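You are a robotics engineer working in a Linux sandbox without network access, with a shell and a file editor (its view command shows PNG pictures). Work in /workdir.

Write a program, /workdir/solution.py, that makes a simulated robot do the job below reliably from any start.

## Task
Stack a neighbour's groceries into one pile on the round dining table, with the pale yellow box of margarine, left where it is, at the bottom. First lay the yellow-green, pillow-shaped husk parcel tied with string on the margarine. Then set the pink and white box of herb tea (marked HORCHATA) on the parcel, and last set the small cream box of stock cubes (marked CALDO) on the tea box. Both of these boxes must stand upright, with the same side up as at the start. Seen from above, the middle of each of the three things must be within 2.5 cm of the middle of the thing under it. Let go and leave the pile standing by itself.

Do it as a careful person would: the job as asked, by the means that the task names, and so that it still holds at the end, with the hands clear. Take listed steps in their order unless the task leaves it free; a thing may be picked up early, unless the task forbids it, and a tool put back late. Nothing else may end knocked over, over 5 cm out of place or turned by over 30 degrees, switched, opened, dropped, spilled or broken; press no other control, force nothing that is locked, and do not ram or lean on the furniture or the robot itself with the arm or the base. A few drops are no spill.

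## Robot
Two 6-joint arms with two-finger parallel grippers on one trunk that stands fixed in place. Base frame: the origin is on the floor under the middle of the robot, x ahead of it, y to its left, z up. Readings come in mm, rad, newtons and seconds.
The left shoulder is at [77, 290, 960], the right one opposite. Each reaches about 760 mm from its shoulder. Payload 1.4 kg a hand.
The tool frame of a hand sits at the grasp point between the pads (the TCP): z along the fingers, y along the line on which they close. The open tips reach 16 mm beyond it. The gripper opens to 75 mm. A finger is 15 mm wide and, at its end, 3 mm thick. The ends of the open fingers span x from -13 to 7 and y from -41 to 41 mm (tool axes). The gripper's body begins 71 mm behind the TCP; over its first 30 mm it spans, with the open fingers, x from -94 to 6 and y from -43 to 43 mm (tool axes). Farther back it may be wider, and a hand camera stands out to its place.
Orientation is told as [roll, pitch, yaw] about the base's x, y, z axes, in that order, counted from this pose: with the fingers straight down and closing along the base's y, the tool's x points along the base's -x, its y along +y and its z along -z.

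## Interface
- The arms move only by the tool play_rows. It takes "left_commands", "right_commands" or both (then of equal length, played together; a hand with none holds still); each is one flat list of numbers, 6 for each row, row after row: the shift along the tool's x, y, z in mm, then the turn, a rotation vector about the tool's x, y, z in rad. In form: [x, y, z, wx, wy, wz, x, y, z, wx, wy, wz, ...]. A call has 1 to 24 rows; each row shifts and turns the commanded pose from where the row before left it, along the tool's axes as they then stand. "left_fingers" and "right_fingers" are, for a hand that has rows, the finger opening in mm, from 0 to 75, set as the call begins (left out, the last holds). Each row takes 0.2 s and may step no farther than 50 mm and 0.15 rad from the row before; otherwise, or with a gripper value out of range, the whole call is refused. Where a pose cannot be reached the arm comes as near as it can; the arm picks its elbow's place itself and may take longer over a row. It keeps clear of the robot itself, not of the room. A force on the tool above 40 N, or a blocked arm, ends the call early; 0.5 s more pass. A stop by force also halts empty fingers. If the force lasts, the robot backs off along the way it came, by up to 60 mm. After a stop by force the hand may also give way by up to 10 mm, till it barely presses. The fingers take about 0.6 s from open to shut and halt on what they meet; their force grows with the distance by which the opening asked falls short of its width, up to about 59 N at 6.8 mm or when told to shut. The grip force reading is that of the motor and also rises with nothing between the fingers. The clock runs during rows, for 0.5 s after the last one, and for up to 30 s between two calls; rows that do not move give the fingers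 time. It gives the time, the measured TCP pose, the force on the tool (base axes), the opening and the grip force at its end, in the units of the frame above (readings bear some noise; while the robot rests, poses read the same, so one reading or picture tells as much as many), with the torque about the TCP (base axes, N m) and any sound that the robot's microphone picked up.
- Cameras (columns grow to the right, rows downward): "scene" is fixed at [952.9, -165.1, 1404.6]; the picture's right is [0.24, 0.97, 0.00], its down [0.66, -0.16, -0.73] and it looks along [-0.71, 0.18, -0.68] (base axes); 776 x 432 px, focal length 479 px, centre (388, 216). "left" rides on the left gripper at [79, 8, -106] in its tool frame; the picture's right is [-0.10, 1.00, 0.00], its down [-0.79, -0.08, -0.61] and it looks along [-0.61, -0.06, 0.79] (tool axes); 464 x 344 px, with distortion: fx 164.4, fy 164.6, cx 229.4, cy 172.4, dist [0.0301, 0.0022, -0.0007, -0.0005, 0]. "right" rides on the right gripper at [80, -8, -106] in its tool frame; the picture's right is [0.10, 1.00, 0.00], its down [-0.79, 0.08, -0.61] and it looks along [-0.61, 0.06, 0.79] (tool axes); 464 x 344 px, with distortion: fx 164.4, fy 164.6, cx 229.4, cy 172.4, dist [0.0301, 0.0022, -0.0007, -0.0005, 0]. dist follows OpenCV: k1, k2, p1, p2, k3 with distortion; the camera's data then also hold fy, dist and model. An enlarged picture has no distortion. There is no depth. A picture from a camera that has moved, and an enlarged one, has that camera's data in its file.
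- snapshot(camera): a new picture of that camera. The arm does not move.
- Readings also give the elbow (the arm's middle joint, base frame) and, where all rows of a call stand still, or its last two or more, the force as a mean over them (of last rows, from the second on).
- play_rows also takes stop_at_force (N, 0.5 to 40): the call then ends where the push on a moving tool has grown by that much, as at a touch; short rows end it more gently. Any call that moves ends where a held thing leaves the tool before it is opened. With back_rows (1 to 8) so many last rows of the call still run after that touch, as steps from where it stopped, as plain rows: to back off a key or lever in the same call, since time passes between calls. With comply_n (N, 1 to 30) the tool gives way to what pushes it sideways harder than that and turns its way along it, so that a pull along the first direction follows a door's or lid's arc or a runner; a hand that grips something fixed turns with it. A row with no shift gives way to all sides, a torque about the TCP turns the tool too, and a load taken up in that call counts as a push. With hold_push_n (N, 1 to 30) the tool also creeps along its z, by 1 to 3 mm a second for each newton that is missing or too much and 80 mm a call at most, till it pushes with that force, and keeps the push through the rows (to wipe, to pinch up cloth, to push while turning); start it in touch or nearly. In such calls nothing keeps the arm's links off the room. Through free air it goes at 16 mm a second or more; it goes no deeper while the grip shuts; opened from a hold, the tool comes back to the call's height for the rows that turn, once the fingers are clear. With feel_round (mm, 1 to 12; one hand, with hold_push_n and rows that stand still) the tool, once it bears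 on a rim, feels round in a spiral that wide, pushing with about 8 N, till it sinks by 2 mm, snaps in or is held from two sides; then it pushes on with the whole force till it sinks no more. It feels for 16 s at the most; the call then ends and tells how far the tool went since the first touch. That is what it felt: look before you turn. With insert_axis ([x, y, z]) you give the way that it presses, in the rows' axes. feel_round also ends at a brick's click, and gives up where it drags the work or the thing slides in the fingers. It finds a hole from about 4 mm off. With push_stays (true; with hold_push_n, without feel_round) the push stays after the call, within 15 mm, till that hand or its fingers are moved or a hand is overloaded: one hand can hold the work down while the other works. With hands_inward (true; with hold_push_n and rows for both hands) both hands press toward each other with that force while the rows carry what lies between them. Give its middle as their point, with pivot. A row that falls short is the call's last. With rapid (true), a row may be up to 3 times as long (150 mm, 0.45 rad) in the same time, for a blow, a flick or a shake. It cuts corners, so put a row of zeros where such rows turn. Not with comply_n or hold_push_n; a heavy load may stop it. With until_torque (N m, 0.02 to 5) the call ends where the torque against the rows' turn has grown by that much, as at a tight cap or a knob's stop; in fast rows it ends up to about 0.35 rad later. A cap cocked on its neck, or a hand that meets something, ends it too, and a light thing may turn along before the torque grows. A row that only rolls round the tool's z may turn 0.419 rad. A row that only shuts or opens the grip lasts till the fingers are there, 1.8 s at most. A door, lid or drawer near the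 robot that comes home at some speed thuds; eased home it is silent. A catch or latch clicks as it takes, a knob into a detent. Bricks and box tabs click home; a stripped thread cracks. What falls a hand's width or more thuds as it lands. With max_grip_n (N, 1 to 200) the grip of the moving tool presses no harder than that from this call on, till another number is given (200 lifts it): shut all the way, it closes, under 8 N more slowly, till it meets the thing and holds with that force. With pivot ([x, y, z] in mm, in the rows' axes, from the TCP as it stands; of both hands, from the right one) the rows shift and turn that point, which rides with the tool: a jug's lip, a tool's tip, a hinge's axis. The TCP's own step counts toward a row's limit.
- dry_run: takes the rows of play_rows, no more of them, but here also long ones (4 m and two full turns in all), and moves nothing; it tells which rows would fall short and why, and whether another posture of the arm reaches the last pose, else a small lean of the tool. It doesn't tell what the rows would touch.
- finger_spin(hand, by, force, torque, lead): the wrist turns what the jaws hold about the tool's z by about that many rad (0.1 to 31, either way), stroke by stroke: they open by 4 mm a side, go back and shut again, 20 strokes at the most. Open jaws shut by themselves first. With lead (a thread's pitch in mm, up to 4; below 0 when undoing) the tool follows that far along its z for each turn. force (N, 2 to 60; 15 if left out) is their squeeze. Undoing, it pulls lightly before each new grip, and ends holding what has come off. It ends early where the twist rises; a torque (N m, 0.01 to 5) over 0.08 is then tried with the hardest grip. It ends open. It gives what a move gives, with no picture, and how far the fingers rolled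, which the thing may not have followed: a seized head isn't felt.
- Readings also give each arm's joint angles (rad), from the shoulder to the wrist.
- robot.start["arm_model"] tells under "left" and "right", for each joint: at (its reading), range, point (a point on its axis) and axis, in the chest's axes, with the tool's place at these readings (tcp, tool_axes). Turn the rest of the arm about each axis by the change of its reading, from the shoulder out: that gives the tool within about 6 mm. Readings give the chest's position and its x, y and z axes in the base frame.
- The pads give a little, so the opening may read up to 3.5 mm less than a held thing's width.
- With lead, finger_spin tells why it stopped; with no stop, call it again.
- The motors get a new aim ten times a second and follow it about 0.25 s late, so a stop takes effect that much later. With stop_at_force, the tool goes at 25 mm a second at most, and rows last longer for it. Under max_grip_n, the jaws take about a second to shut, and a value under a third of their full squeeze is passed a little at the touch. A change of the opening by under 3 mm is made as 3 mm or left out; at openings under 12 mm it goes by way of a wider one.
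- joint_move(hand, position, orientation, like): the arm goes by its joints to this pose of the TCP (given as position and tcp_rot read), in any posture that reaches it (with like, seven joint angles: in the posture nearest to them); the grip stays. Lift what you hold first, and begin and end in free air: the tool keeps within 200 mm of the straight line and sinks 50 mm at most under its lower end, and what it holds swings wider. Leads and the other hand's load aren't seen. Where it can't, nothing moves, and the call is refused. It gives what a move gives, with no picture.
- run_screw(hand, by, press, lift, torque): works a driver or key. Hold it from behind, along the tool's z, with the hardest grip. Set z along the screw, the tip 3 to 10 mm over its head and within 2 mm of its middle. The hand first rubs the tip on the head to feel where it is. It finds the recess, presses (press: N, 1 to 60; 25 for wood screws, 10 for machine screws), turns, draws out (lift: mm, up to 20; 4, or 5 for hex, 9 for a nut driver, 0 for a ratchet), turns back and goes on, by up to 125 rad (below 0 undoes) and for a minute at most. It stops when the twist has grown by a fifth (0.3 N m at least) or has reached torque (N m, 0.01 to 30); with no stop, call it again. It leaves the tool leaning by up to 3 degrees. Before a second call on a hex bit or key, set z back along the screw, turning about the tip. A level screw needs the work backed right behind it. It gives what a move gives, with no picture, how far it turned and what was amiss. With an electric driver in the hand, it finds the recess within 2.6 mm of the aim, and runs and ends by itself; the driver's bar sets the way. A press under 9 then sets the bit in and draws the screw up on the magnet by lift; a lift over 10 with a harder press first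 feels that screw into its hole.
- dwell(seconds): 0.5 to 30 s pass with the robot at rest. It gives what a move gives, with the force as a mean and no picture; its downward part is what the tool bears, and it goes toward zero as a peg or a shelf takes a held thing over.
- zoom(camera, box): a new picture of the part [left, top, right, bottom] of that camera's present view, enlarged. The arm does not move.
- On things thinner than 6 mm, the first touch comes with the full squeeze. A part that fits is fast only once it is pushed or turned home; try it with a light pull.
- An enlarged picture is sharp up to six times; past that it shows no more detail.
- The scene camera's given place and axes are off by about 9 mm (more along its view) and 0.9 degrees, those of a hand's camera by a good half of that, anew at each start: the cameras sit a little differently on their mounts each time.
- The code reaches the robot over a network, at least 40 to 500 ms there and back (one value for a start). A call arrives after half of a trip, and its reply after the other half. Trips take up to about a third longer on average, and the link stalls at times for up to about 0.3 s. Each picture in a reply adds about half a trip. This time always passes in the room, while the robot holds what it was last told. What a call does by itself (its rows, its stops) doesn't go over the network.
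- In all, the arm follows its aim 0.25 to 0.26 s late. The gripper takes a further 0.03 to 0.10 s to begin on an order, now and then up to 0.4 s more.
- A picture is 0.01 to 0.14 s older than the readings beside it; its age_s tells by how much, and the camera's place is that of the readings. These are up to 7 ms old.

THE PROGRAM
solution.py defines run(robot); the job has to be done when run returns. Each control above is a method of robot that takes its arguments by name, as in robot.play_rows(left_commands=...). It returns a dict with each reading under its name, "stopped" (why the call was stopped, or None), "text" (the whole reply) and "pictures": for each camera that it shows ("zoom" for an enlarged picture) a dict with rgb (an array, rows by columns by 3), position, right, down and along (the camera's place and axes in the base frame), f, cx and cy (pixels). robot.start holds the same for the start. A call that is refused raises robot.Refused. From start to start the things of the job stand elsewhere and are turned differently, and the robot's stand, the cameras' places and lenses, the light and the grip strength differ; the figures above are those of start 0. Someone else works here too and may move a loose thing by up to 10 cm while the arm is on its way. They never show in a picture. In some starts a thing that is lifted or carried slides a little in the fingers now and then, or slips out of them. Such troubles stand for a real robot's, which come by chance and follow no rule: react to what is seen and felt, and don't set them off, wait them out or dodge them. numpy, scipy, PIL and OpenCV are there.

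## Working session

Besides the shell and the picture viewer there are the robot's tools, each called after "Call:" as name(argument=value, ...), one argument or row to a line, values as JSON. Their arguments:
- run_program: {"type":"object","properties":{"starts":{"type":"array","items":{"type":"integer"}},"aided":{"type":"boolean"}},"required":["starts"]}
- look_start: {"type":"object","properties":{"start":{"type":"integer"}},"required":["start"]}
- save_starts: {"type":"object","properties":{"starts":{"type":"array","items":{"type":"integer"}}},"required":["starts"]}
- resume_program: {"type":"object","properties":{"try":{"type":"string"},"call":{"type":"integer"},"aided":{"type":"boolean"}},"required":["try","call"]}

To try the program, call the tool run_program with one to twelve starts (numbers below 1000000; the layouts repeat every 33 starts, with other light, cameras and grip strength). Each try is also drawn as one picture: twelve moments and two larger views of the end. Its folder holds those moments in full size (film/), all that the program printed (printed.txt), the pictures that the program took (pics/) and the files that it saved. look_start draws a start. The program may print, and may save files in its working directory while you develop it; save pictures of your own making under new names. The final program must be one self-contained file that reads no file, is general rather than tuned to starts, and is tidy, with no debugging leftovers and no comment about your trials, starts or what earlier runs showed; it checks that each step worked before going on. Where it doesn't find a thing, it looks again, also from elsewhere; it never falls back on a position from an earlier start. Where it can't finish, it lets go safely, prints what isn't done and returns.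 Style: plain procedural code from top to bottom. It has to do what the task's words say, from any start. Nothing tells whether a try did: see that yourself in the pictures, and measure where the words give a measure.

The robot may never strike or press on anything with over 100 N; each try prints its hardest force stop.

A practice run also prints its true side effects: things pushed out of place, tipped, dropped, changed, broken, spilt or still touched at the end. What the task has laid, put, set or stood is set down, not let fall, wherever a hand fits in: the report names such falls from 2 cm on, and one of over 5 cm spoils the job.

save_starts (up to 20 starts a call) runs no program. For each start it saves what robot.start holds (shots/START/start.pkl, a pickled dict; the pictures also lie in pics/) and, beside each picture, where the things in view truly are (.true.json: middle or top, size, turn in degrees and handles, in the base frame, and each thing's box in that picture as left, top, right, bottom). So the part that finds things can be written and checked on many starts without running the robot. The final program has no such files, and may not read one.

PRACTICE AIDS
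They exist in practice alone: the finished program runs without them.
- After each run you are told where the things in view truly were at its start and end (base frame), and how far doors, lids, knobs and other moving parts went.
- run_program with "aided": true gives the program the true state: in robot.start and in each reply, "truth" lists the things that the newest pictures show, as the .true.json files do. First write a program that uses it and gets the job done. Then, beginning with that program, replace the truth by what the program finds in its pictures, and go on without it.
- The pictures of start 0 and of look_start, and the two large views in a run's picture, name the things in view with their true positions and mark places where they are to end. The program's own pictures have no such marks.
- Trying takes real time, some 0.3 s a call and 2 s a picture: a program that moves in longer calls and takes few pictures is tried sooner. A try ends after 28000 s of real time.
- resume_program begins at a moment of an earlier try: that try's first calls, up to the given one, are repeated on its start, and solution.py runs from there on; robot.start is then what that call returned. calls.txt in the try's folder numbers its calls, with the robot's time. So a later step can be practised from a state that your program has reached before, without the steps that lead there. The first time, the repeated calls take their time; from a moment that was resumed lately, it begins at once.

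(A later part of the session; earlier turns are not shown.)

```bash
cd /workdir; cat src/d_find.py src/e_move.py src/f_sight.py
```

```text
# ---------------------------------------------------------------- finding things anywhere in a picture

def colour_misfit(view, name, pose, solids):
    """How far the yellowness and redness of the faces shown of a thing are from its own; 0 to 1."""
    eye, size = view["pose"][:3, 3], np.array(SIZE[name])
    inside = np.array(list(itertools.product(np.linspace(-0.4, 0.4, 9), repeat=2)))
    points = []
    for axis, side in itertools.product(range(3), (-1, 1)):
        face = place(pose, np.roll(np.c_[np.full(len(inside), side / 2), inside], axis, 1) * size)
        if unit(eye - face.mean(0)) @ pose[:3, axis] * side > 0.2:
            points.append(face)
    points = np.concatenate(points)
    spots = project(view, points)
    colours = sample(view["rgb"], spots[in_picture(view, spots) & ~hidden(eye, points, solids)])
    if len(colours) < 10:
        return 0.1
    mean = np.average(colours, axis=0, weights=np.where(colours.max(1) < 250, 1, 0.15))
    red, green, blue = np.log(mean + 8) - view["cast"]
    usual, scatter = TINT[name]
    deviation = np.linalg.norm((np.array([green - blue, red - green]) - usual) / scatter)
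    return min(1.0, 0.12 * max(0.0, deviation - 1.7))


def own_support(view, name, pose, things, solids):
    """How well a view bears out those edges of a thing that are no other thing's, and the share that shows."""
    others = {other: things[other] for other in things if other != name}
    points, tangents, share = visible_outline(view, name, pose, solids + solids_of(others, name))
    seen, own = inv(view["pose"]) @ pose, np.ones(len(points), bool)
    for other, where in others.items():
        theirs = visible_outline(view, other, where, solids + solids_of(others, other))[0]
        own &= (cdist(project(view, place(pose, points)), project(view, place(where, theirs))) > 3).all(1)
    support = edge_support(view, place(seen, points), rotate(seen, tangents))
    return support[own].sum() / (own.sum() + 0.2 * (~own).sum() + 1), share


def print_match(view, name, pose, solids):
    """How well the faces that a view shows of a box bear out its print; about zero if it can't tell."""
    eye, match = view["pose"][:3, 3], 0.0
    along, up = (part.ravel() for part in np.meshgrid(np.linspace(-0.3, 0.3, 12), np.linspace(-0.42, 0.42, 22)))
    for (axis, side), profile in PRINT.items():
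        points = place(pose, np.insert(np.c_[along, up], axis, side / 2, 1) * SIZE[name])
        spots = project(view, points)
        facing = unit(eye - points.mean(0)) @ pose[:3, axis] * side
        if facing > 0.25 and in_picture(view, spots).all() and not hidden(eye, points, solids).any():
            seen = detrend(-np.log(sample(view["rgb"], spots)[:, 1] + 25).reshape(len(profile), -1).mean(1))
            printed = unit(detrend([float(digit) for digit in profile]))
            match += facing * (seen @ printed / np.hypot(np.linalg.norm(seen), 0.02) - 0.35)
    return match


def print_matches(view, name, pose, solids):
    """The match of a box's print as it is posed and with top and bottom swapped, whichever side is its front."""
    return [max(print_match(view, name, pose @ frame(flip @ turn("z", yaw)), solids) for yaw in (0, 180))
            for flip in RESTS[::3]]


def grid(middle, reach, step):
    """Level points within reach of a middle."""
    offsets = np.stack(np.meshgrid(*2 * [np.arange(-reach, reach + 1, step)], 0.0), -1).reshape(-1, 3)
    return middle + offsets[np.linalg.norm(offsets, axis=1) <= reach]


def looks_bright(view, points, least=0.5):
    spots = project(view, points)
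    return in_picture(view, spots) & (sample(view["brightness"], spots) > least)


def bright_above(view, spots, height, solids, least=0.5):
    """The spots above which, at some height, a view shows something bright."""
    spots = spots[looks_bright(view, spots + height * UP, least)]
    return spots[~hidden(view["pose"][:3, 3], spots + height * UP, solids)]


def likeliest(view, name, poses, count):
    """The few distinct ones of many poses whose outlines match a picture best."""
    if len(poses) == 0:
        return []
    seen, merits, best = (inv(view["pose"]) @ poses).astype(np.float32), [], []
    blur = 1 if view["focal"][0] < 0.9 * np.linalg.norm(seen[:, :3, 3].mean(0)) else 2
    for part in np.array_split(seen, len(seen) // 1500 + 1):
        points, tangents, facing = outline(name, inv(part)[:, :3, 3], 18.0)
        used = facing.any(0)
        match = edge_match(view, place(part, points[:, used]), rotate(part, tangents[used]), blur)
        merits.append((match * facing[:, used]).sum(1) / facing.sum(1))
    merits = np.concatenate(merits)
    while len(best) < count and (merits > 0.1).any():
        best.append(poses[merits.argmax()])
        merits[np.abs((poses - best[-1]) * [40, 40, 40, 1]).max((1, 2)) < 15] = 0
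    return best


def level_guesses(view, name, rest, table, things, solids):
    """Where a thing may lie, turned by rest, on the table or on another thing."""
    size, guesses = np.abs(rest) @ SIZE[name], []
    for spots in [table] + [grid([*pose[:2, 3], top_of(other, pose)], 48, 4) for other, pose in things.items()]:
        count = 12 if spots is table else 2
        for other, pose in things.items():
            spots = spots[box_distance(spots + 14 * UP, pose, SIZE[other]) > 12]
        tops = bright_above(view, spots, size[2], solids) + size[2] * UP
        poses = frame(turn("z", np.arange(0, 180, 7.5)[:, None])[:, None], tops).reshape(-1, 4, 4)
        filled = looks_bright(view, place(poses, corners(size * [0.6, 0.5, 0])[::2])).mean(1) > 0.7
        guesses += likeliest(view, name, poses[filled] @ frame(rest, -size[2] / 2 * UP), count)
    return guesses


def leaning_guesses(view, name, table, things, solids):
    """Where a thing may lean on another one."""
    beside = np.zeros(len(table), bool)
    for other, pose in things.items():
        beside |= box_distance(table, pose, SIZE[other]) < 0.6 * SIZE[name][0]
    spots, rng = bright_above(view, table[beside], sum(SIZE[name]) / 4, solids, 0.3), np.random.default_rng()
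    if len(spots) == 0:
        return []
    turns = Rotation.from_quat(rng.normal(size=(160000, 4))).as_matrix()
    turns = turns[turns[:, 2, 2] > 0]
    return likeliest(view, name, standing(name, turns, rng.choice(spots, len(turns))), 25)


def search(view, name, rest, table, things, solids):
    """Likeness and pose of each match for a thing that lies turned by rest, or that leans if rest is None."""
    cover, matches = solids + solids_of(things), []
    if rest is None:
        guesses, rounds = leaning_guesses(view, name, table, things, cover), 3 * [([4, 4, 0, 7, 7, 7], 2000)]
    else:
        guesses, rounds = level_guesses(view, name, rest, table, things, cover), [([3, 3, 0, 0, 0, 3], 300)]
    for pose in guesses:
        for spread, effort in rounds:
            points, tangents, share = visible_outline(view, name, pose, cover)
            if share < 0.3 or colour_misfit(view, name, pose, cover) > 0.5:
                break
            fit = align(view, [(pose, points, tangents, np.zeros(6))], frame(p=pose[:3, 3]), spread, effort)
            foot, pose = foot_of(name, pose), fit["common"] @ pose
            sight = (pose - view["pose"])[:3, 3]
            pose[:3, 3] += sight * (foot - foot_of(name, pose)) / sight[2]
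            if fit["support"][0] < GOOD_FIT:
                break
        else:
            support, share = own_support(view, name, pose, things, solids)
            gap = gap_between(name, pose, things)
            if gap > -9 and (rest is not None or gap < 9):
                matches.append((support - colour_misfit(view, name, pose, cover) - 0.15 * (1 - share), pose))
    return matches


def covered_by(view, solids):
    """The pixels that convex solids cover, with a margin."""
    mask = np.zeros(view["rgb"].shape[:2], np.uint8)
    for vertices in solids:
        cv2.fillConvexPoly(mask, cv2.convexHull(project(view, vertices).astype(np.int32)), 1)
    return cv2.dilate(mask, np.ones((11, 11))) > 0


def find_table(view, things, covered):
    """The middle and the radius of the round table's top, from its rim."""
    known, to_camera = np.array([pose[:3, 3] for pose in things.values()]), inv(view["pose"])
    spokes, best = turn("z", np.arange(0, 360, 2.0)[:, None]), []
    for radius in TABLE_RADIUS + np.arange(-24, 25, 8):
        middles = grid([*known.mean(0)[:2], TABLE_Z], radius, 8)
        middles = middles[(np.linalg.norm(middles[:, None] - known, axis=2) < radius - 10).all(1)]
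        rims = place(to_camera, middles[:, None] + radius * spokes[:, :, 0])
        spots = pixels(view, rims)
        shown = in_picture(view, spots) & ~sample(covered, spots)
        merits = ((edge_match(view, rims, rotate(to_camera, spokes[:, :, 1]), 2) - 0.12) * shown).sum(1)
        best.append((merits.max(), middles[merits.argmax()], radius))
    return max(best, key=lambda fit: fit[0])[1:]


# ---------------------------------------------------------------- moving

class Setback(Exception):
    """A step did not go as planned."""


def take_readings(job, reply):
    for hand, arm in job["arms"].items():
        arm.update(read=read_pose(reply, hand), opening=reply[hand + "_gripper_width"],
                   borne=reply[hand + "_ft_force"][2])


def tool_pose(arm):
    """Where the tool truly is: its reading, corrected by what its camera saw last."""
    return frame(arm["twist"] @ arm["read"][:3, :3], arm["read"][:3, 3] + arm["shift"])


def as_read(arm, tool):
    return frame(arm["twist"].T @ tool[..., :3, :3], tool[..., :3, 3] - arm["shift"])


def play(job, arm, rows, **options):
    try:
        reply = job["robot"].play_rows(**{arm["hand"] + "_commands": np.ravel(rows).tolist()}, **options)
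    except job["robot"].Refused as refusal:
        raise Setback(f"a move was refused: {refusal}")
    take_readings(job, reply)
    if arm["holds"] and arm["opening"] < width_in(arm["holds"], arm["grip"]) - 10:
        name, arm["holds"] = arm["holds"], None
        raise Setback(f"the {name} slipped out of the fingers")
    if reply["stopped"]:
        raise Setback(f"the {arm['hand']} arm was stopped: {reply['stopped']}")


def set_fingers(job, arm, opening, **options):
    play(job, arm, np.zeros((3, 6)), **{arm["hand"] + "_fingers": float(opening)}, **options)


def follow(job, arm, waypoints, stride):
    """Move through poses by at most stride mm a row, starting and ending gently; stop if the arm strays."""
    path = [arm["read"]] + [as_read(arm, pose) for pose in waypoints]
    legs = [step_of(inv(a) @ b) for a, b in zip(path, path[1:])]
    marks = np.cumsum([0] + [max(np.linalg.norm(leg[:3]), 5 * np.linalg.norm(leg[3:]), 1e-3) for leg in legs])
    count = int(marks[-1] / stride) + 3
    ramp = np.minimum(np.minimum(np.arange(1, count + 1), np.arange(count, 0, -1)), 3)
    poses = [path[0]]
    for mark in np.cumsum(ramp) / ramp.sum() * marks[-1]:
        i = min(np.searchsorted(marks, mark), len(legs)) - 1
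        poses.append(path[i] @ nudge(legs[i] * (mark - marks[i]) / (marks[i + 1] - marks[i])))
    rows = np.array([step_of(inv(a) @ b) for a, b in zip(poses, poses[1:])]) * np.repeat([1, np.pi / 180], 3)
    for part in np.array_split(np.arange(count), count // 23 + 1):
        play(job, arm, np.r_[rows[part], np.zeros((1, 6))])
        if distance(arm["read"], poses[part[-1] + 1]) > 18:
            return


def settle(job, arm, goal, tolerance, tries=4):
    """Go straight to a pose and correct what the soft joints leave over; returns the distance left."""
    for _ in range(tries):
        left = step_of(inv(tool_pose(arm)) @ goal)
        if np.linalg.norm(left[:3]) < tolerance and np.linalg.norm(left[3:]) < tolerance:
            break
        follow(job, arm, [goal], 12)
    return distance(goal, tool_pose(arm))


def feel_down(job, arm, poses):
    """Go slowly down through some poses; False as soon as the hand lands on something."""
    for pose in poses:
        follow(job, arm, [pose], 6)
        if arm["borne"] > 4.5 and distance(tool_pose(arm), pose) > 9:
            return False
    return True


def swing_terms(arm, tool):
    """A tool pose as its swing about the arm's base, its radius, height, and yaw, pitch and roll."""
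    x, y = tool[:2, 3] - arm["base"][:2]
    swing = np.degrees(np.arctan2(y, x))
    attitude = Rotation.from_matrix(turn("z", -swing) @ tool[:3, :3] @ FINGERS_DOWN)
    return np.array([swing, np.hypot(x, y), tool[2, 3], *attitude.as_euler("ZYX", degrees=True)])


def swept_poses(arm, start, goal, detours):
    """Poses on a swing from start to goal; a detour is (share of the way, lift, pull inward, tilt outward)."""
    first, last = swing_terms(arm, start), swing_terms(arm, goal)
    terms = first + detours[:, :1] * (last - first)
    swings = turn("z", terms[:, :1])
    positions = (arm["base"] * [1, 1, 0] + swings[:, :, 0] * (terms[:, 1:2] - detours[:, 2:3])
                 + UP * (terms[:, 2:3] + detours[:, 1:2]))
    return frame(swings @ turn("y", -detours[:, 3:]) @ turn("ZYX", terms[:, 3:]) @ FINGERS_DOWN, positions)


def route(arm, goal, things):
    """A short way to a pose, or to just above it, within reach and clear of everything: poses, room at each."""
    start, balls = tool_pose(arm), hand_balls(arm["opening"])
    if arm["holds"]:
        balls = np.r_[balls, load_balls(arm["holds"], arm["grip"])]
    way = np.abs(swing_terms(arm, goal) - swing_terms(arm, start)) / [3.5, 30, 30, 12, 12, 12]
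    axes = np.linspace(0, 1, int(way.max()) + 2), np.arange(0, 230, 15), np.arange(-30, 91, 30), np.arange(0, 37, 12)
    detours = np.stack(np.meshgrid(*axes, indexing="ij"), -1)
    nodes, detours = np.arange(detours[..., 0].size).reshape(detours.shape[:-1]), detours.reshape(-1, 4)
    poses = swept_poses(arm, start, goal, detours)
    room, margin = clearance(poses, balls, things), reach_margin(arm, as_read(arm, poses))
    risk = 100 * shortfall(room, TRAVEL_GAP) ** 2 + 100 * shortfall(margin, 25) ** 2
    marks = np.c_[poses[:, :3, 3], 100 * poses[:, :3, 2], 60 * poses[:, :3, 1]]
    sides = ((slice(None), slice(None)), (slice(1, None), slice(-1)), (slice(-1), slice(1, None)))
    a, b = np.hstack([[nodes[part].ravel() for part in zip(*step)] for step in itertools.product(sides, repeat=4)])
    weights = (np.linalg.norm(marks[a] - marks[b], axis=1) + 0.1) * (1 + (risk[a] + risk[b]) / 2)
    _, before = dijkstra(coo_matrix((weights, (a, b))), indices=nodes[0, 0, 1, 0], return_predecessors=True)
    ends = nodes[-1, :, 1, 0]
    path = [ends[(axes[1] + 10 * risk[ends]).argmin()]]
    while before[path[0]] >= 0:
        path.insert(0, before[path[0]])
    if room[path].min() < min(room[path[0]], 8) - 5 or margin[path].min() < min(margin[path[0]], 0) - 5:
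        raise Setback(f"the {arm['hand']} arm has no clear way")
    detours = detours[path]
    detours[1:-1] = (detours[:-2] + 2 * detours[1:-1] + detours[2:]) / 4
    return swept_poses(arm, start, goal, detours), room[path]


def travel(job, arm, goal):
    """Take the hand and its load to a pose, or as near above it as is safe; it first gets clear."""
    for _ in range(3):
        poses, room = route(arm, goal, job["things"])
        clear = (room > 0.6 * TRAVEL_GAP).argmax()
        if 0 < clear < len(poses) - 1:
            follow(job, arm, poses[1:clear + 1], 12)
            if settle(job, arm, poses[clear], 10, 2) > 20:
                continue
        follow(job, arm, poses[min(clear + 1, len(poses) - 1):], 22 if arm["holds"] else 30)
        if distance(tool_pose(arm), poses[-1]) < 30:
            settle(job, arm, poses[-1], 8, 3)
            return
    raise Setback(f"the {arm['hand']} arm did not get where it should")


def overhead(arm, swing, radius, height, tilt):
    """A pose of a hand, swung about its arm's base and with the fingers tilted outward."""
    R = turn("z", swing)
    return frame(R @ turn("y", -tilt) @ FINGERS_DOWN, arm["base"] * [1, 1, 0] + R @ [radius, 0, TABLE_Z + height])


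def park(job, but=None):
    """Hold the hands high and near their shoulders, out of the way."""
    for hand, arm in job["arms"].items():
        goal = overhead(arm, PARKING_SWING[hand], 250, 240, 12)
        if arm is not but and np.abs(goal - tool_pose(arm)).max() > 30:
            travel(job, arm, goal)


# ---------------------------------------------------------------- the hand cameras

def hand_view(job, arm):
    """A new picture of a hand's camera; it also tells the tool's present reading."""
    view = make_view(job["robot"].snapshot(camera=arm["hand"])["pictures"][arm["hand"]])
    arm["read"] = view["pose"] @ inv(arm["nominal"])
    view["pose"], arm["view"] = tool_pose(arm) @ arm["mount"], view
    return view


def calibrate_mount(arm, view):
    """Find how a camera sits on its hand from where it sees the open fingers."""
    points, tangents = [], []
    for a, b in zip(FINGER_EDGE, FINGER_EDGE[1:]):
        count = max(2, int(np.linalg.norm(b - a) / 2))
        points += [a + (i + 0.5) / count * (b - a) for i in range(count)]
        tangents += [unit(b - a)] * count
    fingers = [np.r_[part, np.multiply(part, [1, -1, 1])] for part in (points, tangents)]
    fit = align(dict(view, pose=arm["nominal"]), [(np.eye(4), *fingers, np.zeros(6))], arm["nominal"],
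                [4, 4, 5, 0.35, 0.35, 0.35])
    arm["mount"] = inv(fit["common"]) @ arm["nominal"]


def hand_and_load(arm, tool):
    load = [solid(arm["holds"], tool @ arm["grip"])] if arm["holds"] else []
    return hand_solids(tool, arm["opening"]) + load


def bodies_in(view, job, solids, least_share):
    """The known things that a view shows enough of, with how far each may be from its pose."""
    things, bodies = job["things"], {}
    for name, pose in things.items():
        points, tangents, share = visible_outline(view, name, pose, solids + solids_of(things, name))
        if share > least_share:
            upright = np.abs(pose[2, :3])
            bodies[name] = pose, points, tangents, job["doubt"][name] * np.r_[1 - upright, 0.6 * upright].round(2)
    return bodies


def locate_hand(job, arm, view, spreads):
    """Where a hand must be for its camera to see the things as it does, and each one's fit and pose."""
    tool = tool_pose(arm)
    for shift, twist in spreads:
        view["pose"] = tool @ arm["mount"]
        bodies = bodies_in(view, job, hand_and_load(arm, tool), 0.15)
        if not bodies:
            return tool, {}, {}
        fit = align(view, list(bodies.values()), frame(p=tool[:3, 3]), [shift] * 3 + [twist] * 3, 3000 + 600 * shift)
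        tool = inv(fit["common"]) @ tool
    return tool, dict(zip(bodies, fit["support"])), dict(zip(bodies, fit["poses"]))


def locate_load(arm, view):
    """Find how the held thing lies in the fingers now; it may have slid down or swung between them."""
    view, fingers = dict(view, pose=arm["mount"]), hand_solids(np.eye(4), arm["opening"])
    results = [(FAIR_FIT, arm["grip"])]
    for slide, swing in ((0, 2), (0, 6), (8, 5), (16, 5), (24, 5)):
        grip, support = frame(p=-slide * tool_pose(arm)[2, :3]) @ arm["grip"], 0.0
        for spread in ([2.5, 0.7, 2.5, 0.7, swing, 0.7], [1, 0.5, 1, 0.5, 1, 0.5]):
            points, tangents, share = visible_outline(view, arm["holds"], grip, fingers)
            if share > 0:
                fit = align(view, [(grip, points, tangents, np.zeros(6))], np.eye(4), spread, 1500)
                grip, support = fit["common"] @ grip, fit["support"][0]
        change = np.linalg.norm(step_of(grip @ inv(arm["grip"])))
        results.append((support - 0.01 * min(change, 8) - 0.002 * change, grip))
    support, arm["grip"] = max(results, key=lambda result: result[0])
    return support


def look(job, arm, spreads, name, least):
    """Correct a hand's reading by its camera; False if the named thing should show but fits too poorly.

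    A poor fit is checked with a second picture.
    """
    for _ in range(2):
        view = hand_view(job, arm)
        if arm["holds"]:
            locate_load(arm, view)
        tool, fits, poses = locate_hand(job, arm, view, spreads)
        as_expected = fits.get(name, 1.0) > least
        if as_expected and max(fits.values(), default=0) > max(least, FAIR_FIT):
            arm["twist"], arm["shift"] = tool[:3, :3] @ arm["read"][:3, :3].T, (tool - arm["read"])[:3, 3]
            view["pose"] = tool @ arm["mount"]
            for other in fits:
                if fits[other] > GOOD_FIT:
                    job["things"][other], job["doubt"][other] = poses[other], SURE
                    job["checked"].add(other)
            break
    return as_expected
```

```bash
cd /workdir; cat src/g_survey.py src/h_plan.py
```

```text
# ---------------------------------------------------------------- the scene camera

def scene_view(job, around=None):
    """A new picture of the scene camera, enlarged round the given points if there are any."""
    robot, picture = job["robot"], None
    if around is not None:
        spots = project(job["scene"], around)
        rows, columns = job["scene"]["rgb"].shape[:2]
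        box = np.clip(np.r_[spots.min(0), spots.max(0)], 0, [columns, rows, columns, rows]).astype(int)
        if (box[2:] - box[:2]).min() > 30:
            picture = robot.zoom(camera="scene", box=box.tolist())["pictures"]["zoom"]
    view = make_view(picture or robot.snapshot(camera="scene")["pictures"]["scene"])
    view["pose"] = job["scene_error"] @ view["pose"]
    view["cast"] = job["scene"]["cast"]
    return view


def both_arms(job):
    return [part for arm in job["arms"].values() for part in arm_solids(arm, tool_pose(arm), arm["opening"])]


def carried_by(things, name):
    """The things that rest on a thing."""
    return [other for other, pose in things.items()
            if abs(foot_of(other, pose) - top_of(name, things[name])) < 8
            and box_distance(pose[:3, 3] * [1, 1, 0] + things[name][2, 3] * UP, things[name], SIZE[name]) < 10]


def read_print(job, view, name, solids):
    """Add what a view shows to the evidence for which side of a box is its top, and swap it if need be."""
    things = job["things"]
    if name in BOXES:
        cover = solids + solids_of(things, name)
        evidence = job["top_seen"][name] - np.diff(print_matches(view, name, things[name], cover))[0]
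        job["top_seen"][name] = abs(evidence)
        if evidence < 0:
            things[name] = things[name] @ frame(RESTS[3])


def confirm(job, view, spread):
    """Fit the known things to a scene picture, and count those as lost that are plainly not there."""
    things, doubt, checked, solids = job["things"], job["doubt"], job["checked"], both_arms(job)
    for name, (pose, points, tangents, _) in bodies_in(view, job, solids, 0.3).items():
        if doubt[name] > SURE:
            fit = align(view, [(pose, points, tangents, np.zeros(6))], frame(p=pose[:3, 3]),
                        doubt[name] * np.array([1, 1, 0, 0, 0, 0.6]), 2000)
            if fit["support"][0] > FAIR_FIT:
                things[name] = fit["common"] @ pose
    for _ in range(2):
        bodies = bodies_in(view, job, solids, 0.3)
        if not bodies:
            return
        fit = refine(view, list(bodies.values()), view["pose"], spread, np.zeros(6))
        if max(fit["support"]) > GOOD_FIT:
            view["pose"] = inv(fit["common"]) @ view["pose"]
            job["scene_error"] = inv(fit["common"]) @ job["scene_error"]
            things.update(zip(bodies, fit["poses"]))
    for name in sorted(things, key=lambda name: -things[name][2, 3]):
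        above = carried_by(things, name)
        support, share = own_support(view, name, things[name], things, solids)
        if share > 0.3 and support > 0.9 * GOOD_FIT or checked.intersection(above):
            checked.add(name)
            doubt[name] = SURE
            read_print(job, view, name, solids)
        elif share > 0.3 and name not in checked and not above:
            job["lost"][name] = things.pop(name)


def find_missing(job, view, solids, least_likeness):
    """Search a picture for the things whose place isn't known, fallen over too; True if it shows any."""
    things, known = job["things"], len(job["things"])

    def merit(likeness, pose):
        likeness -= 0.2 * sum(other == name and alike(pose, wrong) for other, wrong in job["refuted"])
        if likeness > least_likeness and name in BOXES:
            likeness += 0.25 * max(print_matches(view, name, pose, solids + solids_of(things)))
        return likeness - 0.08 * (not is_upright(pose)) - 0.08 * (rest is None)

    for name in [name for name in ("parcel", "margarine", "tea", "cubes") if name not in things]:
        best, found = least_likeness, None
        for rest in [*RESTS[:3 if name in BOXES else 1], None]:
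            if best < 0.85 and (rest is not None or name in job["handled"]):
                for likeness, pose in search(view, name, rest, job["floor"], things, solids):
                    if merit(likeness, pose) > best:
                        best, found = merit(likeness, pose), pose
        if found is not None:
            things[name], job["doubt"][name], job["top_seen"][name] = found, UNSURE, 0.15 * is_upright(found)
    return len(things) > known


def scan_scene(job):
    """Check the things, lost ones too, in the scene camera's pictures, and search for those still missing."""
    things = job["things"]

    def close_up(margin):
        if not things:
            return scene_view(job)
        return scene_view(job, np.concatenate([place(things[name], corners(np.add(SIZE[name], [margin, margin, 20])))
                                               for name in things]))

    steady, unknown = [1, 1, 1, 0.1, 0.1, 0.1], [9, 9, 14, 0.6, 0.6, 0.6]
    recalled = {name: pose for name, pose in job["lost"].items() if name not in things}
    things.update(recalled)
    job["doubt"].update(dict.fromkeys(recalled, UNSURE))
    if things:
        confirm(job, close_up(50), steady)
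    for name in set(recalled) - job["checked"]:
        things.pop(name, None)
    for margin, least_likeness in ((None, 0.66), (260, 0.55), (None, 0.55)):
        if len(things) < len(PILE):
            if find_missing(job, close_up(margin) if margin else scene_view(job), both_arms(job), least_likeness):
                confirm(job, close_up(50), steady if job["scene_set"] else unknown)
    job["scene_set"] |= len(things) > 2


def in_sight(view, places, solids):
    """Which places a view shows, with some room round them."""
    around = places[:, None] + grid(np.zeros(3), 30, 30)
    return (in_picture(view, project(view, around)) & ~hidden(view["pose"][:3, 3], around, solids)).all(1)


def best_lookout(job, places, interest):
    """The arm and the pose from which a hand's camera best sees the places of interest, and which it sees."""
    things, lookouts = job["things"], []
    for arm in job["arms"].values():
        for swing, radius, tilt in np.random.default_rng().uniform([-70, 250, 0], [70, 560, 35], (80, 3)):
            tool = overhead(arm, swing, radius, 210, tilt)
            if reach_margin(arm, as_read(arm, tool)) > 25 and clearance(tool, hand_balls(OPEN), things) > TRAVEL_GAP:
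                view = dict(arm["view"], pose=tool @ arm["mount"])
                seen = in_sight(view, places, hand_and_load(arm, tool) + solids_of(things))
                gain = seen @ (interest / np.linalg.norm(places - view["pose"][:3, 3], axis=1) ** 2)
                lookouts.append((gain, arm, tool, seen))
    return max(lookouts, key=lambda lookout: lookout[0])[1:]


def survey(job):
    """Look with the scene camera and, while a thing's place is in doubt, from lookouts with the hands' cameras."""
    things, places = job["things"], job["floor"][::50] + 25 * UP
    park(job)
    job["checked"].clear()
    scan_scene(job)
    unseen = 1 - 0.7 * in_sight(job["scene"], places, both_arms(job) + solids_of(things))
    for _ in range(MOST_LOOKOUTS):
        suspected = [things[name][:3, 3] if name in things else job["mishap"]
                     for name in PILE if name not in things or job["doubt"][name] > SURE]
        if not suspected:
            break
        arm, tool, seen = best_lookout(job, places, unseen * np.exp(-(cdist(places, suspected).min(1) / 200) ** 2))
        unseen[seen] *= 0.3
        park(job, but=arm)
        travel(job, arm, tool)
        look(job, arm, WIDE, None, GOOD_FIT)
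        if find_missing(job, hand_view(job, arm), hand_and_load(arm, tool_pose(arm)), 0.55):
            look(job, arm, NEAR, None, GOOD_FIT)
        scan_scene(job)
    park(job)


def free_spots(job):
    """Points on bare parts of the table, well inside its rim and apart from the things."""
    view, things = scene_view(job), job["things"]
    covered = covered_by(view, both_arms(job))
    if not job["table"]:
        job["table"] = find_table(view, things, covered)
    middle, radius = job["table"]
    job["floor"] = job["floor"][np.linalg.norm(job["floor"] - middle, axis=1) < radius + 10]
    spots = grid(middle, radius - 85, 15)
    around = project(view, spots[:, None] + grid(np.zeros(3), 75, 15))
    usable = (in_picture(view, around) & ~sample(covered | (view["brightness"] > 0.55), around)).mean(1) > 0.95
    for name, pose in things.items():
        usable &= box_distance(spots, pose, SIZE[name]) > 85
    spots, chosen = spots[usable], []
    while len(spots) and len(chosen) < 10:
        chosen.append(spots[np.linalg.norm(spots - WORK_AREA + [80, 0, 0], axis=1).argmin()])
        spots = spots[np.linalg.norm(spots - chosen[-1], axis=1) > 55]
    return chosen


# ---------------------------------------------------------------- planning

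def backed(tool, gap):
    """A tool pose drawn back along the fingers."""
    return tool @ frame(p=np.multiply.outer(gap, -UP))


def grasps(name, pose, axis):
    """Ways to take a thing across a level axis: grasps and holds, its width between the fingers, and costs.

    A grasp is the tool's pose in the thing's frame before the fingers shut, a hold the one after.
    They differ where the hand leans sideways to reach farther, since the thing then lines up with the fingers.
    """
    across, up = np.eye(3)[axis], rest_of(pose)[2]
    axes = np.column_stack([np.cross(across, up), across, up])
    length, width, height = SIZE[name] @ np.abs(axes)
    depths = np.arange(min(GRIP_DEPTH[name], height - 15), 9, -8)
    ways = itertools.product((0, 180), range(-55, 61, 5), (0, -9, 9, -18, 18), (0, -0.15, 0.15, -0.3, 0.3), depths)
    flip, tilt, lean, along, depth = np.array([way for way in ways if way[2] == 0 or way[1] % 15 == 0]).T
    pads = frame(turn("ZY", np.c_[flip, -tilt]) @ FINGERS_DOWN, np.c_[along * length, 0 * along, height / 2 - depth])
    holds, sunk, slope = pads @ frame(p=(2, 0, -6)), depth + 10, np.sin(np.radians(np.abs(lean)))
    pivots = frame(p=np.outer((height - sunk) / 2, UP))
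    leaning = pivots @ frame(turn("x", lean[:, None])) @ inv(pivots)
    costs = (((tilt - 25) / 25) ** 2 + 2 * (along * length / 15) ** 2 + ((depths[0] - depth) / 8) ** 2
             + 18 * (width > 65) + 1.2 * np.abs(lean) + HOPELESS * (sunk + slope * OPEN / 2 > height))
    return frame(axes) @ leaning @ holds, frame(axes) @ holds, width * np.cos(np.radians(lean)) + sunk * slope, costs


def next_turns(pose):
    """The holds, in a fallen box's frame, from which it can be given its next quarter turn."""
    up = rest_of(pose)[2]
    tops = [UP] if up[0] else np.array([[1, 0, 0], [-1, 0, 0]])
    return frame([np.column_stack([unit(top - up), np.cross(top, up), -unit(top + up)]) for top in tops])


def strain(arm, tools):
    """The cost of working at tool poses near an arm's limits, nearly flat, or like one that has failed."""
    margins = [reach_margin(arm, as_read(arm, T)) for T in (tools, raised(tools, 45), backed(tools, 80))]
    failures = sum(np.linalg.norm((tools - failed) * [60, 60, 60, 1], axis=(-2, -1)) < 25 for failed in arm["failed"])
    return 20 * shortfall(np.min(margins, 0), 25) + 30 * shortfall(-tools[..., 2, 2], 0.65) + 8 * failures


def release_opening(name, hold):
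    return min(OPEN, width_in(name, inv(hold)) + 25)


def landings(name, site, things):
    """A thing's poses on a site, and their costs; a site is the thing to stand on, or a pose of any heading."""
    yaws, costs = np.arange(0, 360, 10.0), np.zeros(36)
    if isinstance(site, str):
        below = things[site]
        heading = turn("z", np.degrees(np.arctan2(below[1, 0], below[0, 0])))
        site, costs = standing(name, heading, [*below[:2, 3], top_of(site, below)]), 0.5 * np.sin(np.radians(yaws)) ** 2
    return frame(turn("z", yaws[:, None]) @ site[:3, :3], site[:3, 3]), costs


def plan_landing(arm, name, hold, site, things):
    """The cheapest pose in which to leave a thing on a site, and its cost."""
    goals, costs = landings(name, site, things)
    beside = {other: pose for other, pose in things.items()
              if other != name and top_of(other, pose) > foot_of(name, goals[0]) + 1}
    hands = backed((goals @ hold)[:, None], np.array([0, 40]))
    room = np.minimum(clearance(hands, hand_balls(release_opening(name, hold)), beside).min(1),
                      clearance(goals, load_balls(name, np.eye(4)), beside))
    costs = costs + strain(arm, goals @ hold) + 20 * shortfall(room, 14)
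    if not is_upright(goals[0]):
        costs += np.minimum(strain(arm, goals[:, None] @ next_turns(goals[0])).min(1), 12)
    return {"goal": goals[costs.argmin()], "cost": costs.min()}


def pick_ups(name, things):
    """All ways to take a thing where it lies: grasps, holds, openings of the fingers, and costs."""
    start, others = things[name], {other: pose for other, pose in things.items() if other != name}
    balls, ways = hand_balls(OPEN), []
    for axis, width in enumerate(SIZE[name]):
        if width < OPEN and rest_of(start)[2, axis] == 0:
            tools, holds, spans, costs = grasps(name, start, axis)
            costs += 20 * shortfall(clearance(start @ tools, balls[balls[:, 3] > 0], {name: start}), 6)
            openings = np.unique(np.minimum(OPEN, width + np.array([9, 14, 20, 28])))
            approach = backed((start @ tools)[:, None], np.array([0, 25, 50]))
            crowding = np.array([20 * shortfall(clearance(approach, hand_balls(opening), others).min(1), 14)
                                 + 20 * shortfall(opening - spans, 16) + HOPELESS * (opening - spans < 4)
                                 + 0.01 * (OPEN - opening) for opening in openings])
            ways.append((tools, holds, openings[crowding.argmin(0)], costs + crowding.min(0)))
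    tools, holds, openings, costs = map(np.concatenate, zip(*ways))
    return tools, holds, openings, costs + 10 * HOPELESS * len(carried_by(things, name))


def plan_moves(arms, name, sites, things):
    """For each of the sites, the cheapest way to take a thing and to leave it there."""
    tools, holds, openings, costs = pick_ups(name, things)
    plans = [[] for _ in sites]
    for arm in arms:
        taking = costs + strain(arm, things[name] @ tools)
        fair = np.flatnonzero(taking <= max(taking.min(), HOPELESS))
        for site, choices in zip(sites, plans):
            ends = landings(name, site, things)[0] @ holds[fair, None]
            leaving = strain(arm, ends).min(1) + 20 * shortfall(clearance(ends[:, 0], hand_balls(OPEN), {}), 14)
            for i in fair[np.argsort(taking[fair] + leaving)[:12]]:
                landing = plan_landing(arm, name, holds[i], site, things)
                choices.append({"arm": arm, "name": name, "site": site, "grasp": tools[i], "hold": holds[i],
                                "opening": openings[i], "goal": landing["goal"], "cost": taking[i] + landing["cost"]})
    return [min(choices, key=lambda plan: plan["cost"]) for choices in plans]


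def left_to_do(job):
    """The things that aren't set down on the pile as they should be yet, each with the one it belongs on."""
    things, pairs = job["things"], list(zip(PILE[1:], PILE))
    while pairs and all(name in things for name in pairs[0]):
        name, below = pairs[0]
        centred = np.linalg.norm((things[name] - things[below])[:2, 3]) < WELL_CENTRED
        rests = is_upright(things[name]) and name in carried_by(things, below)
        if not (centred and rests and job["handled"].get(name) == below):
            break
        pairs.pop(0)
    return pairs


def plan_pile(arms, pairs, things):
    """Plans for setting things on each other, in the order of the pairs."""
    things, plans = dict(things), []
    for name, below in pairs:
        plans += plan_moves(arms, name, [below], things)
        things[name] = plans[-1]["goal"]
    return plans


def plan_stacking(arms, pairs, things, spots):
    """Plan the next step of the pile, or else to put a thing aside if that makes the rest much easier."""
    direct = plan_pile(arms, pairs, things)
    best, least = direct[0], sum(plan["cost"] for plan in direct)
    if max(plan["cost"] for plan in direct) > 6:
        for name, _ in pairs:
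            asides = plan_moves(arms, name, [standing(name, RESTS[0], spot) for spot in spots], things)
            for aside in sorted(asides, key=lambda plan: plan["cost"])[:4]:
                rest = plan_pile(arms, pairs, {**things, name: aside["goal"]})
                total = 3 + aside["cost"] + sum(plan["cost"] for plan in rest)
                if total < least:
                    best, least = aside, total
    return best


def plan_righting(arms, name, things, spots):
    """Plan the move that best brings a fallen thing nearer to standing upright, a quarter turn at a time."""
    def merit(plan):
        turns_left = 0 if is_upright(plan["goal"]) else 1 if abs(plan["goal"][2, 0]) > 0.5 else 2
        return plan["cost"] + 35 * turns_left

    rests = [rest for rest in RESTS if rest[2] @ rest_of(things[name])[2] > -0.5]
    sites = [standing(name, rest, spot) for rest in rests for spot in spots]
    return min(plan_moves(arms, name, sites, things), key=merit, default={"name": name, "cost": np.inf})


def plans_for_room(arms, name, things, spots):
    """Plans for putting aside the things that crowd a thing; the margarine stays."""
    plans = []
    for other in PILE[1:]:
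        if other != name and gap_between(name, things[name], {other: things[other]}) < 40:
            plans += plan_moves(arms, other, [standing(other, rest_of(things[other]), spot) for spot in spots], things)
    return plans


def next_move(job):
    """What to do next: right a fallen thing or go on with the pile, and make room if that can't be done."""
    arms, things, spots = job["arms"].values(), job["things"], job["spots"]
    plans = [plan_righting(arms, name, things, spots) for name in things if not is_upright(things[name])]
    plans = plans or [plan_stacking(arms, left_to_do(job), things, spots)]
    name = plans[0]["name"]
    if min(plan["cost"] for plan in plans) > HOPELESS:
        plans += plans_for_room(arms, name, things, spots)
    best = min(plans, key=lambda plan: plan["cost"])
    if best["cost"] > HOPELESS:
        raise Setback(f"there is no safe way to move the {name}")
    return best
```

```bash
cd /workdir; cat src/k_job.py src/z_dev.py
```

```text
# ---------------------------------------------------------------- handling

def pick_up(job, plan):
    """Take a thing, steering by the hand's camera, and lift it a little."""
    arm, name, things = plan["arm"], plan["name"], job["things"]

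    def grasp(gap):
        return backed(things[name] @ plan["grasp"], gap)

    def check(spreads, least):
        if not look(job, arm, spreads, name, least):
            job["refuted"].append((name, things.pop(name)))
            raise Setback(f"the hand's camera does not find the {name} where expected")

    travel(job, arm, raised(grasp(60), 55))
    check(WIDE, GOOD_FIT)
    read_print(job, arm["view"], name, hand_and_load(arm, tool_pose(arm)))
    plan.update(plan_moves([arm], name, [plan["site"]], things)[0])
    if plan["cost"] > HOPELESS:
        raise Setback(f"the {name} can't be taken as planned")
    if abs(arm["opening"] - plan["opening"]) > 3:
        set_fingers(job, arm, plan["opening"])
    _, slope, steepness, height = grasp(0)[2]
    clear = (top_of(name, things[name]) + 28 + abs(slope) * OPEN / 2 - height) / max(0.5, -steepness)
    travel(job, arm, grasp(clear + 30))
    for _ in range(3):
        settle(job, arm, grasp(clear), 4)
        check(NEAR, FAIR_FIT)
        settle(job, arm, grasp(clear - 5), 2.5)
        if feel_down(job, arm, [grasp(gap) for gap in (0.55 * clear, 10, 3)]):
            check(FINE, FAIR_FIT)
            if settle(job, arm, grasp(0), 2.5, 3) < 9:
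                break
    else:
        arm["failed"].append(grasp(0))
        raise Setback(f"the fingers did not get round the {name}")
    set_fingers(job, arm, 0, max_grip_n=GRIP_FORCE[name])
    play(job, arm, np.zeros((3, 6)))
    if abs(arm["opening"] - width_in(name, inv(plan["hold"]))) > 8:
        arm["failed"].append(grasp(0))
        raise Setback(f"the fingers missed the {name}")
    off_plan = step_of(inv(tool_pose(arm)) @ things.pop(name) @ plan["grasp"])
    job["handled"][name] = None
    arm["holds"], arm["grip"] = name, nudge(off_plan * [1, 0, 1, 0, 1, 0]) @ inv(plan["hold"])
    settle(job, arm, raised(tool_pose(arm), 30), 8)
    locate_load(arm, hand_view(job, arm))


def viewpoint(job, arm, tool, names):
    """A pose above and beside a tool pose from which the camera sees much of some things, past its load."""
    def merit(pose):
        bodies = bodies_in(dict(arm["view"], pose=pose @ arm["mount"]), job, hand_and_load(arm, pose), 0.15)
        shown = sum(len(bodies[name][1]) for name in names if name in bodies)
        inside_rim = job["table"][1] - np.linalg.norm(pose[:2, 3] - job["table"][0][:2])
        return (shown - 0.15 * distance(pose, tool_pose(arm)) - 100 * shortfall(inside_rim, 120)
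                - 300 * shortfall(reach_margin(arm, as_read(arm, pose)), 30))

    return max((raised(tool @ frame(p=(0, side, -back)), 45) for side in (-90, 0, 90) for back in (0, 50)), key=merit)


def lower_until_it_rests(job, arm, height):
    """Sink in small steps until the hand stops following or feels that its load is borne."""
    gaps = [tool_pose(arm)[2, 3] - height]
    while gaps[-1] > -14 and len(gaps) < 14:
        follow(job, arm, [raised(tool_pose(arm), -np.clip(gaps[-1], 3, 6))], 3)
        gaps.append(tool_pose(arm)[2, 3] - height)
        slowed = gaps[-1] < 2 and gaps[-2] - gaps[-1] < 1.5
        stuck = len(gaps) > 3 and gaps[-4] - gaps[-1] < 3
        if slowed or stuck or arm["borne"] > 3.5:
            return
    arm["failed"].append(tool_pose(arm))
    raise Setback(f"the {arm['holds']} did not come to rest")


def let_go(job, arm, opening):
    arm["holds"] = None
    set_fingers(job, arm, opening)
    follow(job, arm, [backed(tool_pose(arm), 95)], 12)


def set_down(job, arm, site):
    """Set the held thing on a site, steering by the hand's camera, let go and look how it stands."""
    name, things = arm["holds"], job["things"]
    below = site if isinstance(site, str) else None

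    def tool_above(gap):
        goal = frame(landing["goal"][:3, :3], landings(name, site, things)[0][0, :3, 3])
        return raised(goal @ inv(arm["grip"]), gap)

    def check(spreads, least):
        if not look(job, arm, spreads, below, least):
            raise Setback(f"the hand's camera does not find the {below} where expected")

    landing = plan_landing(arm, name, inv(arm["grip"]), site, things)
    if below:
        travel(job, arm, viewpoint(job, arm, tool_above(0), PILE[:PILE.index(name)]))
        check(WIDE, 0.9 * GOOD_FIT)
        landing = plan_landing(arm, name, inv(arm["grip"]), site, things)
        if landing["cost"] > HOPELESS:
            raise Setback(f"the {name} can't be set on the {below} with this grip")
    travel(job, arm, tool_above(35))
    check(NEAR, NO_FIT if below else GOOD_FIT)
    for _ in range(3):
        settle(job, arm, tool_above(18), 3, 3)
        check(FINE, NO_FIT)
        for gap in (10, 5):
            follow(job, arm, [tool_above(gap)], 5)
        check(FINE, NO_FIT)
        askew = np.linalg.norm(step_of(inv(tool_pose(arm)) @ tool_above(0))[3:])
        if np.linalg.norm((tool_pose(arm) - tool_above(0))[:2, 3]) < (6 if below else 15) and askew < 6:
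            break
    lower_until_it_rests(job, arm, tool_above(0)[2, 3])
    middle = (tool_pose(arm) @ arm["grip"])[:2, 3]
    things[name] = frame(landing["goal"][:3, :3], [*middle, landing["goal"][2, 3]])
    job["doubt"][name], job["handled"][name] = UNSURE, below
    let_go(job, arm, release_opening(name, inv(arm["grip"])))
    look(job, arm, NEAR, name, FAIR_FIT)
    job["doubt"][name] += 1


def back_out(job, plan):
    """After a setback: put what the hand still holds back, or on a free spot, and draw the hand clear."""
    arm, name = plan["arm"], plan["name"]
    sites = [plan["origin"]] + [standing(name, rest_of(plan["origin"]), spot) for spot in job["spots"]]
    for _ in range(min(3, len(sites))):
        try:
            play(job, arm, np.zeros((3, 6)))
            if not arm["holds"]:
                break
            costs = [plan_landing(arm, name, inv(arm["grip"]), site, job["things"])["cost"]
                     - 5 * (site is plan["origin"]) for site in sites]
            return set_down(job, arm, sites.pop(np.argmin(costs)))
        except Setback as trouble:
            print(trouble)
    let_go(job, arm, plan["opening"])


def move_thing(job, plan):
    arm, pose = plan["arm"], job["things"][plan["name"]]
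    plan["origin"] = standing(plan["name"], rest_of(pose), [*pose[:2, 3], foot_of(plan["name"], pose)])
    try:
        pick_up(job, plan)
        set_down(job, arm, plan["site"])
    except Setback as trouble:
        print(trouble)
        job["mishap"] = tool_pose(arm)[:3, 3]
        back_out(job, plan)
        job["doubt"] = dict.fromkeys(PILE, UNSURE)


# ---------------------------------------------------------------- the job

def set_up(robot):
    """What is known at the start: the arms, how their cameras sit, and what the scene camera shows."""
    job = {"robot": robot, "arms": {hand: arm_geometry(robot.start, hand) for hand in HANDS},
           "things": {}, "doubt": {}, "top_seen": {}, "lost": {}, "checked": set(), "refuted": [],
           "handled": {}, "mishap": WORK_AREA,
           "table": None, "floor": grid(WORK_AREA, 520, 4), "spots": [],
           "scene": make_view(robot.start["pictures"]["scene"]), "scene_error": np.eye(4), "scene_set": False}
    take_readings(job, robot.start)
    for hand, arm in job["arms"].items():
        view = make_view(robot.start["pictures"][hand])
        arm.update(hand=hand, holds=None, failed=[], twist=np.eye(3), shift=np.zeros(3), view=view,
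                   nominal=inv(arm["read"]) @ view["pose"])
        calibrate_mount(arm, view)
    scan_scene(job)
    return job


def run(robot):
    job = set_up(robot)
    things, idle_rounds = job["things"], 0
    for moves_left in range(MOST_MOVES, -1, -1):
        try:
            survey(job)
            if not left_to_do(job) or moves_left == 0:
                break
            missing = [name for name in PILE if name not in things]
            if missing:
                raise Setback("not found: " + ", ".join(missing))
            job["spots"] = free_spots(job)
            move_thing(job, next_move(job))
        except (Setback, robot.Refused) as trouble:
            print(trouble)
            idle_rounds += 1
            if idle_rounds == 4:
                break
    for name, below in left_to_do(job):
        print(f"Not done: setting the {name} on the {below}.")
    if not left_to_do(job):
        print("The pile stands.")


# ---- DEV TAIL (not part of the final program)
import pickle as _pk, time as _tm, traceback as _tb
np.set_printoptions(precision=1,suppress=True,linewidth=220)
_N={'humita in its husk':'parcel','box of margarine':'margarine','box of herb tea':'tea','box of stock cubes':'cubes'}
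_L=open('dev.txt','w');_J={};_R=[];_TR={};_cnt=[0,0]
def _note(*a): print(f'[{_cnt[0]}]',*a,file=_L,flush=True)
def _truth(L): return {_N[t['name']]:frame(turn('z',t['yaw']+90*(_N[t['name']]=='parcel')),[*t['centre'][:2],sum(t['foot_top_z'])/2]) for t in L if t['name'] in _N}
import os as _os
_S=int(_os.getcwd().split('start')[-1].split('_')[0]) if 'start' in _os.getcwd() else 0
_rng=np.random.default_rng(_S);_FORCE=_S<66 and _S!=50
_D={'name':_rng.choice(['cubes']*5+['tea']*5+['parcel']*2),'at':_rng.uniform(90,380)} if _FORCE else {}
def _drop(robot,kw):
    h='left' if 'left_commands' in kw else 'right';arm=_J['job']['arms'][h] if _J else None
    if not(_D and arm and arm['holds']==_D['name']): return robot.play_rows(**kw)
    rows=np.reshape(kw[h+'_commands'],(-1,6));cum=np.cumsum(np.linalg.norm(rows[:,:3],axis=1))
    if cum[-1]<_D['at']: _D['at']-=cum[-1];return robot.play_rows(**kw)
    k=max(1,int(np.searchsorted(cum,_D['at'])));_D.clear();w=arm['opening']
    robot.play_rows(**{h+'_commands':rows[:k].ravel().tolist()})
    r=robot.play_rows(**{h+'_commands':rows[k:k+3].ravel().tolist() or [0]*6,h+'_fingers':min(75,w+7)})
    _note('FORCED DROP at',r[h+'_position']);_cnt[0]+=2
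    return robot.play_rows(**{h+'_commands':[0]*24,h+'_fingers':0})
class _Proxy:
    def __init__(s,r): s._r=r;s.start=r.start;s.Refused=r.Refused;_TR.update(_truth(r.start.get('truth') or []));_R.append(('start',{},r.start))
    def __getattr__(s,k):
        def f(**kw):
            _cnt[0]+=1;r=_drop(s._r,kw) if k=='play_rows' else getattr(s._r,k)(**kw);_R.append((k,kw,r))
            if r.get('truth'):
                _TR.update(_truth(r['truth']))
                if k!='play_rows': _note('   truth',' '.join(f"{_N[t['name']][0]}{t['centre'][:2]}z{t['foot_top_z'][0]}y{t['yaw']}t{t['tilt']}" for t in r['truth'] if t['name'] in _N))
            if k=='play_rows':
                h='left' if 'left_commands' in kw else 'right'
                if r['stopped'] or h+'_fingers' in kw or not any(kw[h+'_commands']): _note('   rows',h,{a:b for a,b in kw.items() if 'commands' not in a},'w',r[h+'_gripper_width'],'F',r[h+'_finger_force'],r['stopped'] or '')
                x=[a for a in r if not(a.startswith(('left_','right_','chest','left joints','right joints')) or a in('clock','stopped','text','taken','truth','pictures'))]
                if x: _note('   extra',{a:r[a] for a in x})
            return r
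        return f
def _wrap(name,after):
    if name not in globals(): return
    f=globals()[name]
    def g(*a,**k):
        t=_tm.process_time();pre=after(None,'pre',*a,**k);r=f(*a,**k);after((pre,r,_tm.process_time()-t),'post',*a,**k);return r
    globals()[name]=g
def _draw(view,items,tag):
    k=2 if view['rgb'].shape[1]<500 else 1
    im=cv2.resize((255*(view['rgb'][:,:,::-1]/255)**.75).astype(np.uint8),None,fx=k,fy=k,interpolation=cv2.INTER_CUBIC)
    for n,T,col in items:
        P,_,face=outline(n,place(inv(T),view['pose'][None,:3,3])[0],6.)
        for u in pixels(view,place(inv(view['pose'])@T,P[face])):
            if abs(u).max()<3000: cv2.circle(im,tuple(int(v) for v in ((u+.5)*k-.5)*4),4,col,-1,cv2.LINE_AA,2)
    cv2.putText(im,f'{_cnt[0]} {tag}',(5,im.shape[0]-10),0,.8,(0,255,0),2);_cnt[1]+=1
    cv2.imwrite(f'dev_{_cnt[0]:03d}_{_cnt[1]:03d}.jpg',im)
def _f(x,w,job,arm,wp,stride):
    if w=='pre': return tool_pose(arm)
    T=tool_pose(arm);G=wp[-1];r=_R[-1][2]
    _note('follow',arm['hand'][0],'d',(G-x[0])[:3,3],'err',(T-G)[:3,3],step_of(T@inv(G))[3:],'z%.1f'%T[2,3],'F',r[arm['hand']+'_ft_force'],'w%.1f'%arm['opening'],'m%.0f'%reach_margin(arm,arm['read']))
_wrap('follow',_f)
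def _f(x,w,job,arm,view,spreads):
    if w=='pre': return tool_pose(arm)
    T,fits,poses=x[1];seen={k:(fits[k],poses[k]) for k in fits};view=dict(view,pose=T@arm['mount'])
    _note('FIX',arm['hand'][0],spreads[0][0],'chg',(T-x[0])[:3,3],step_of(T@inv(x[0]))[3:],'shift',(T-arm['read'])[:3,3],step_of(T@inv(arm['read']))[3:],' '.join('%s%.2f'%(k[0],v[0]) for k,v in seen.items()),'%.1fs'%x[2])
    _draw(view,[(n,seen[n][1] if n in seen else P,(0,0,255)) for n,P in job['things'].items()]+([(arm['holds'],T@arm['grip'],(255,0,0))] if arm['holds'] else []),'fix')
_wrap('locate_hand',_f)
def _f(x,w,arm,view):
    if w=='pre': return arm['grip'].copy()
    T=tool_pose(arm)@arm['grip']
    _note('LOAD',arm['holds'],'chg',step_of(arm['grip']@inv(x[0])),'%.2f'%x[1],'at',T[:3,3],'foot%.1f'%foot_of(arm['holds'],T),'tilt%.1f'%np.degrees(np.arccos(min(1,abs(T[2,:3]).max()))))
    _draw(dict(view,pose=arm['mount']),[(arm['holds'],arm['grip'],(255,0,0))],'load')
_wrap('locate_load',_f)
def _yaw(T): return np.degrees(np.arctan2(T[1,0],T[0,0]))
def _rs(T): return ['','Y+','X-','DN','Y-','X+'][int(np.argmax([r[2]@T[2,:3] for r in RESTS]))]+('' if abs(T[2,:3]).max()>.98 else 'L%.0f'%np.degrees(np.arccos(abs(T[2,:3]).max())))
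def _st(s): return s if isinstance(s,str) else '%s%s'%(s[:3,3].round(),_rs(s))
def _pl(p): return (p['name'],p['arm']['hand'],'to',_st(p['site']),'cost%.1f'%p['cost'],'tilt%.0f'%(np.degrees(np.arccos(-(p['goal']@p['hold'])[2,2]))*np.sign(-(p['goal']@p['hold'])[2,0])),'w%.0f'%width_in(p['name'],inv(p['hold'])),p['hold'][:3,3],p['opening'],'yaw%.0f'%_yaw(p['goal']),'LEAN%.0f'%np.linalg.norm(step_of(inv(p['grasp'])@p['hold'])[3:]))
def _th(job): return ' '.join('%s%s%.0f%s~%.1f'%(k[0],v[:3,3],_yaw(v),_rs(v),job['doubt'][k])+('/%.2f'%job['top_seen'][k] if k in BOXES else '') for k,v in job['things'].items())
def _f(x,w,job,plan):
    _note('=== PICK' if w=='pre' else 'picked',*_pl(plan))
_wrap('pick_up',_f)
def _f(x,w,job,arm,site):
    if w=='pre': _note('=== SET',arm['holds'],_st(site))
    else: _note('things',_th(job))
_wrap('set_down',_f)
def _f(x,w,job,view,*a):
    if w=='post': _note('SCENE',_th(job),'%.1fs'%x[2]);_draw(view,[(n,P,(0,0,255)) for n,P in job['things'].items()],'scene')
_wrap('confirm',_f)
def _f(x,w,view,name,*a):
    if w=='post': _note('search',name,*['%.2f %s'%(l,_st(P)) for l,P in sorted(x[1],key=lambda m:-m[0])[:2]],'%.1fs'%x[2])
_wrap('search',_f)
def _f(x,w,job):
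    if w=='post': _note('spots',*[p[:2].round() for p in x[1]],'%.1fs'%x[2])
_wrap('free_spots',_f)
def _f(x,w,arm,name,hold,site,things):
    if w=='post' and arm['holds']: _note('landing cost %.1f yaw %.0f'%(x[1]['cost'],_yaw(x[1]['goal'])))
_wrap('plan_landing',_f)
def _f(x,w,arm,goal,things):
    if w=='post':
        P,room=x[1];_note('route n%d room %.0f..%.0f..%.0f margin %.0f top %.0f endlift %.0f %.1fs'%(len(P),room[0],room.min(),room[-1],reach_margin(arm,as_read(arm,P)).min(),P[:,2,3].max(),P[-1,2,3]-goal[2,3],x[2]))
_wrap('route',_f)
def _f(x,w,job):
    _J['job']=job
_wrap('survey',_f)
_grasps=grasps
def grasps(name,pose,axis):
    t,h,s,c=_grasps(name,pose,axis)
    if 91<=_S<=96:
        lean=np.degrees(np.arccos(np.clip((t[:,:3,1]*h[:,:3,1]).sum(1),-1,1)));c=c-1.2*lean+20*(lean<1)+(_S%2)*10*(lean<10)*(name!='parcel')
    return t,h,s,c
_run=run;_print=print
def print(*a,**k):
    if 'file' not in k: _note('PRINT',*a)
    _print(*a,**k)
def run(robot):
    try: _run(_Proxy(robot))
    except Exception: _note(_tb.format_exc());raise
    finally: _pk.dump(_R,open('log.pkl','wb'))
```

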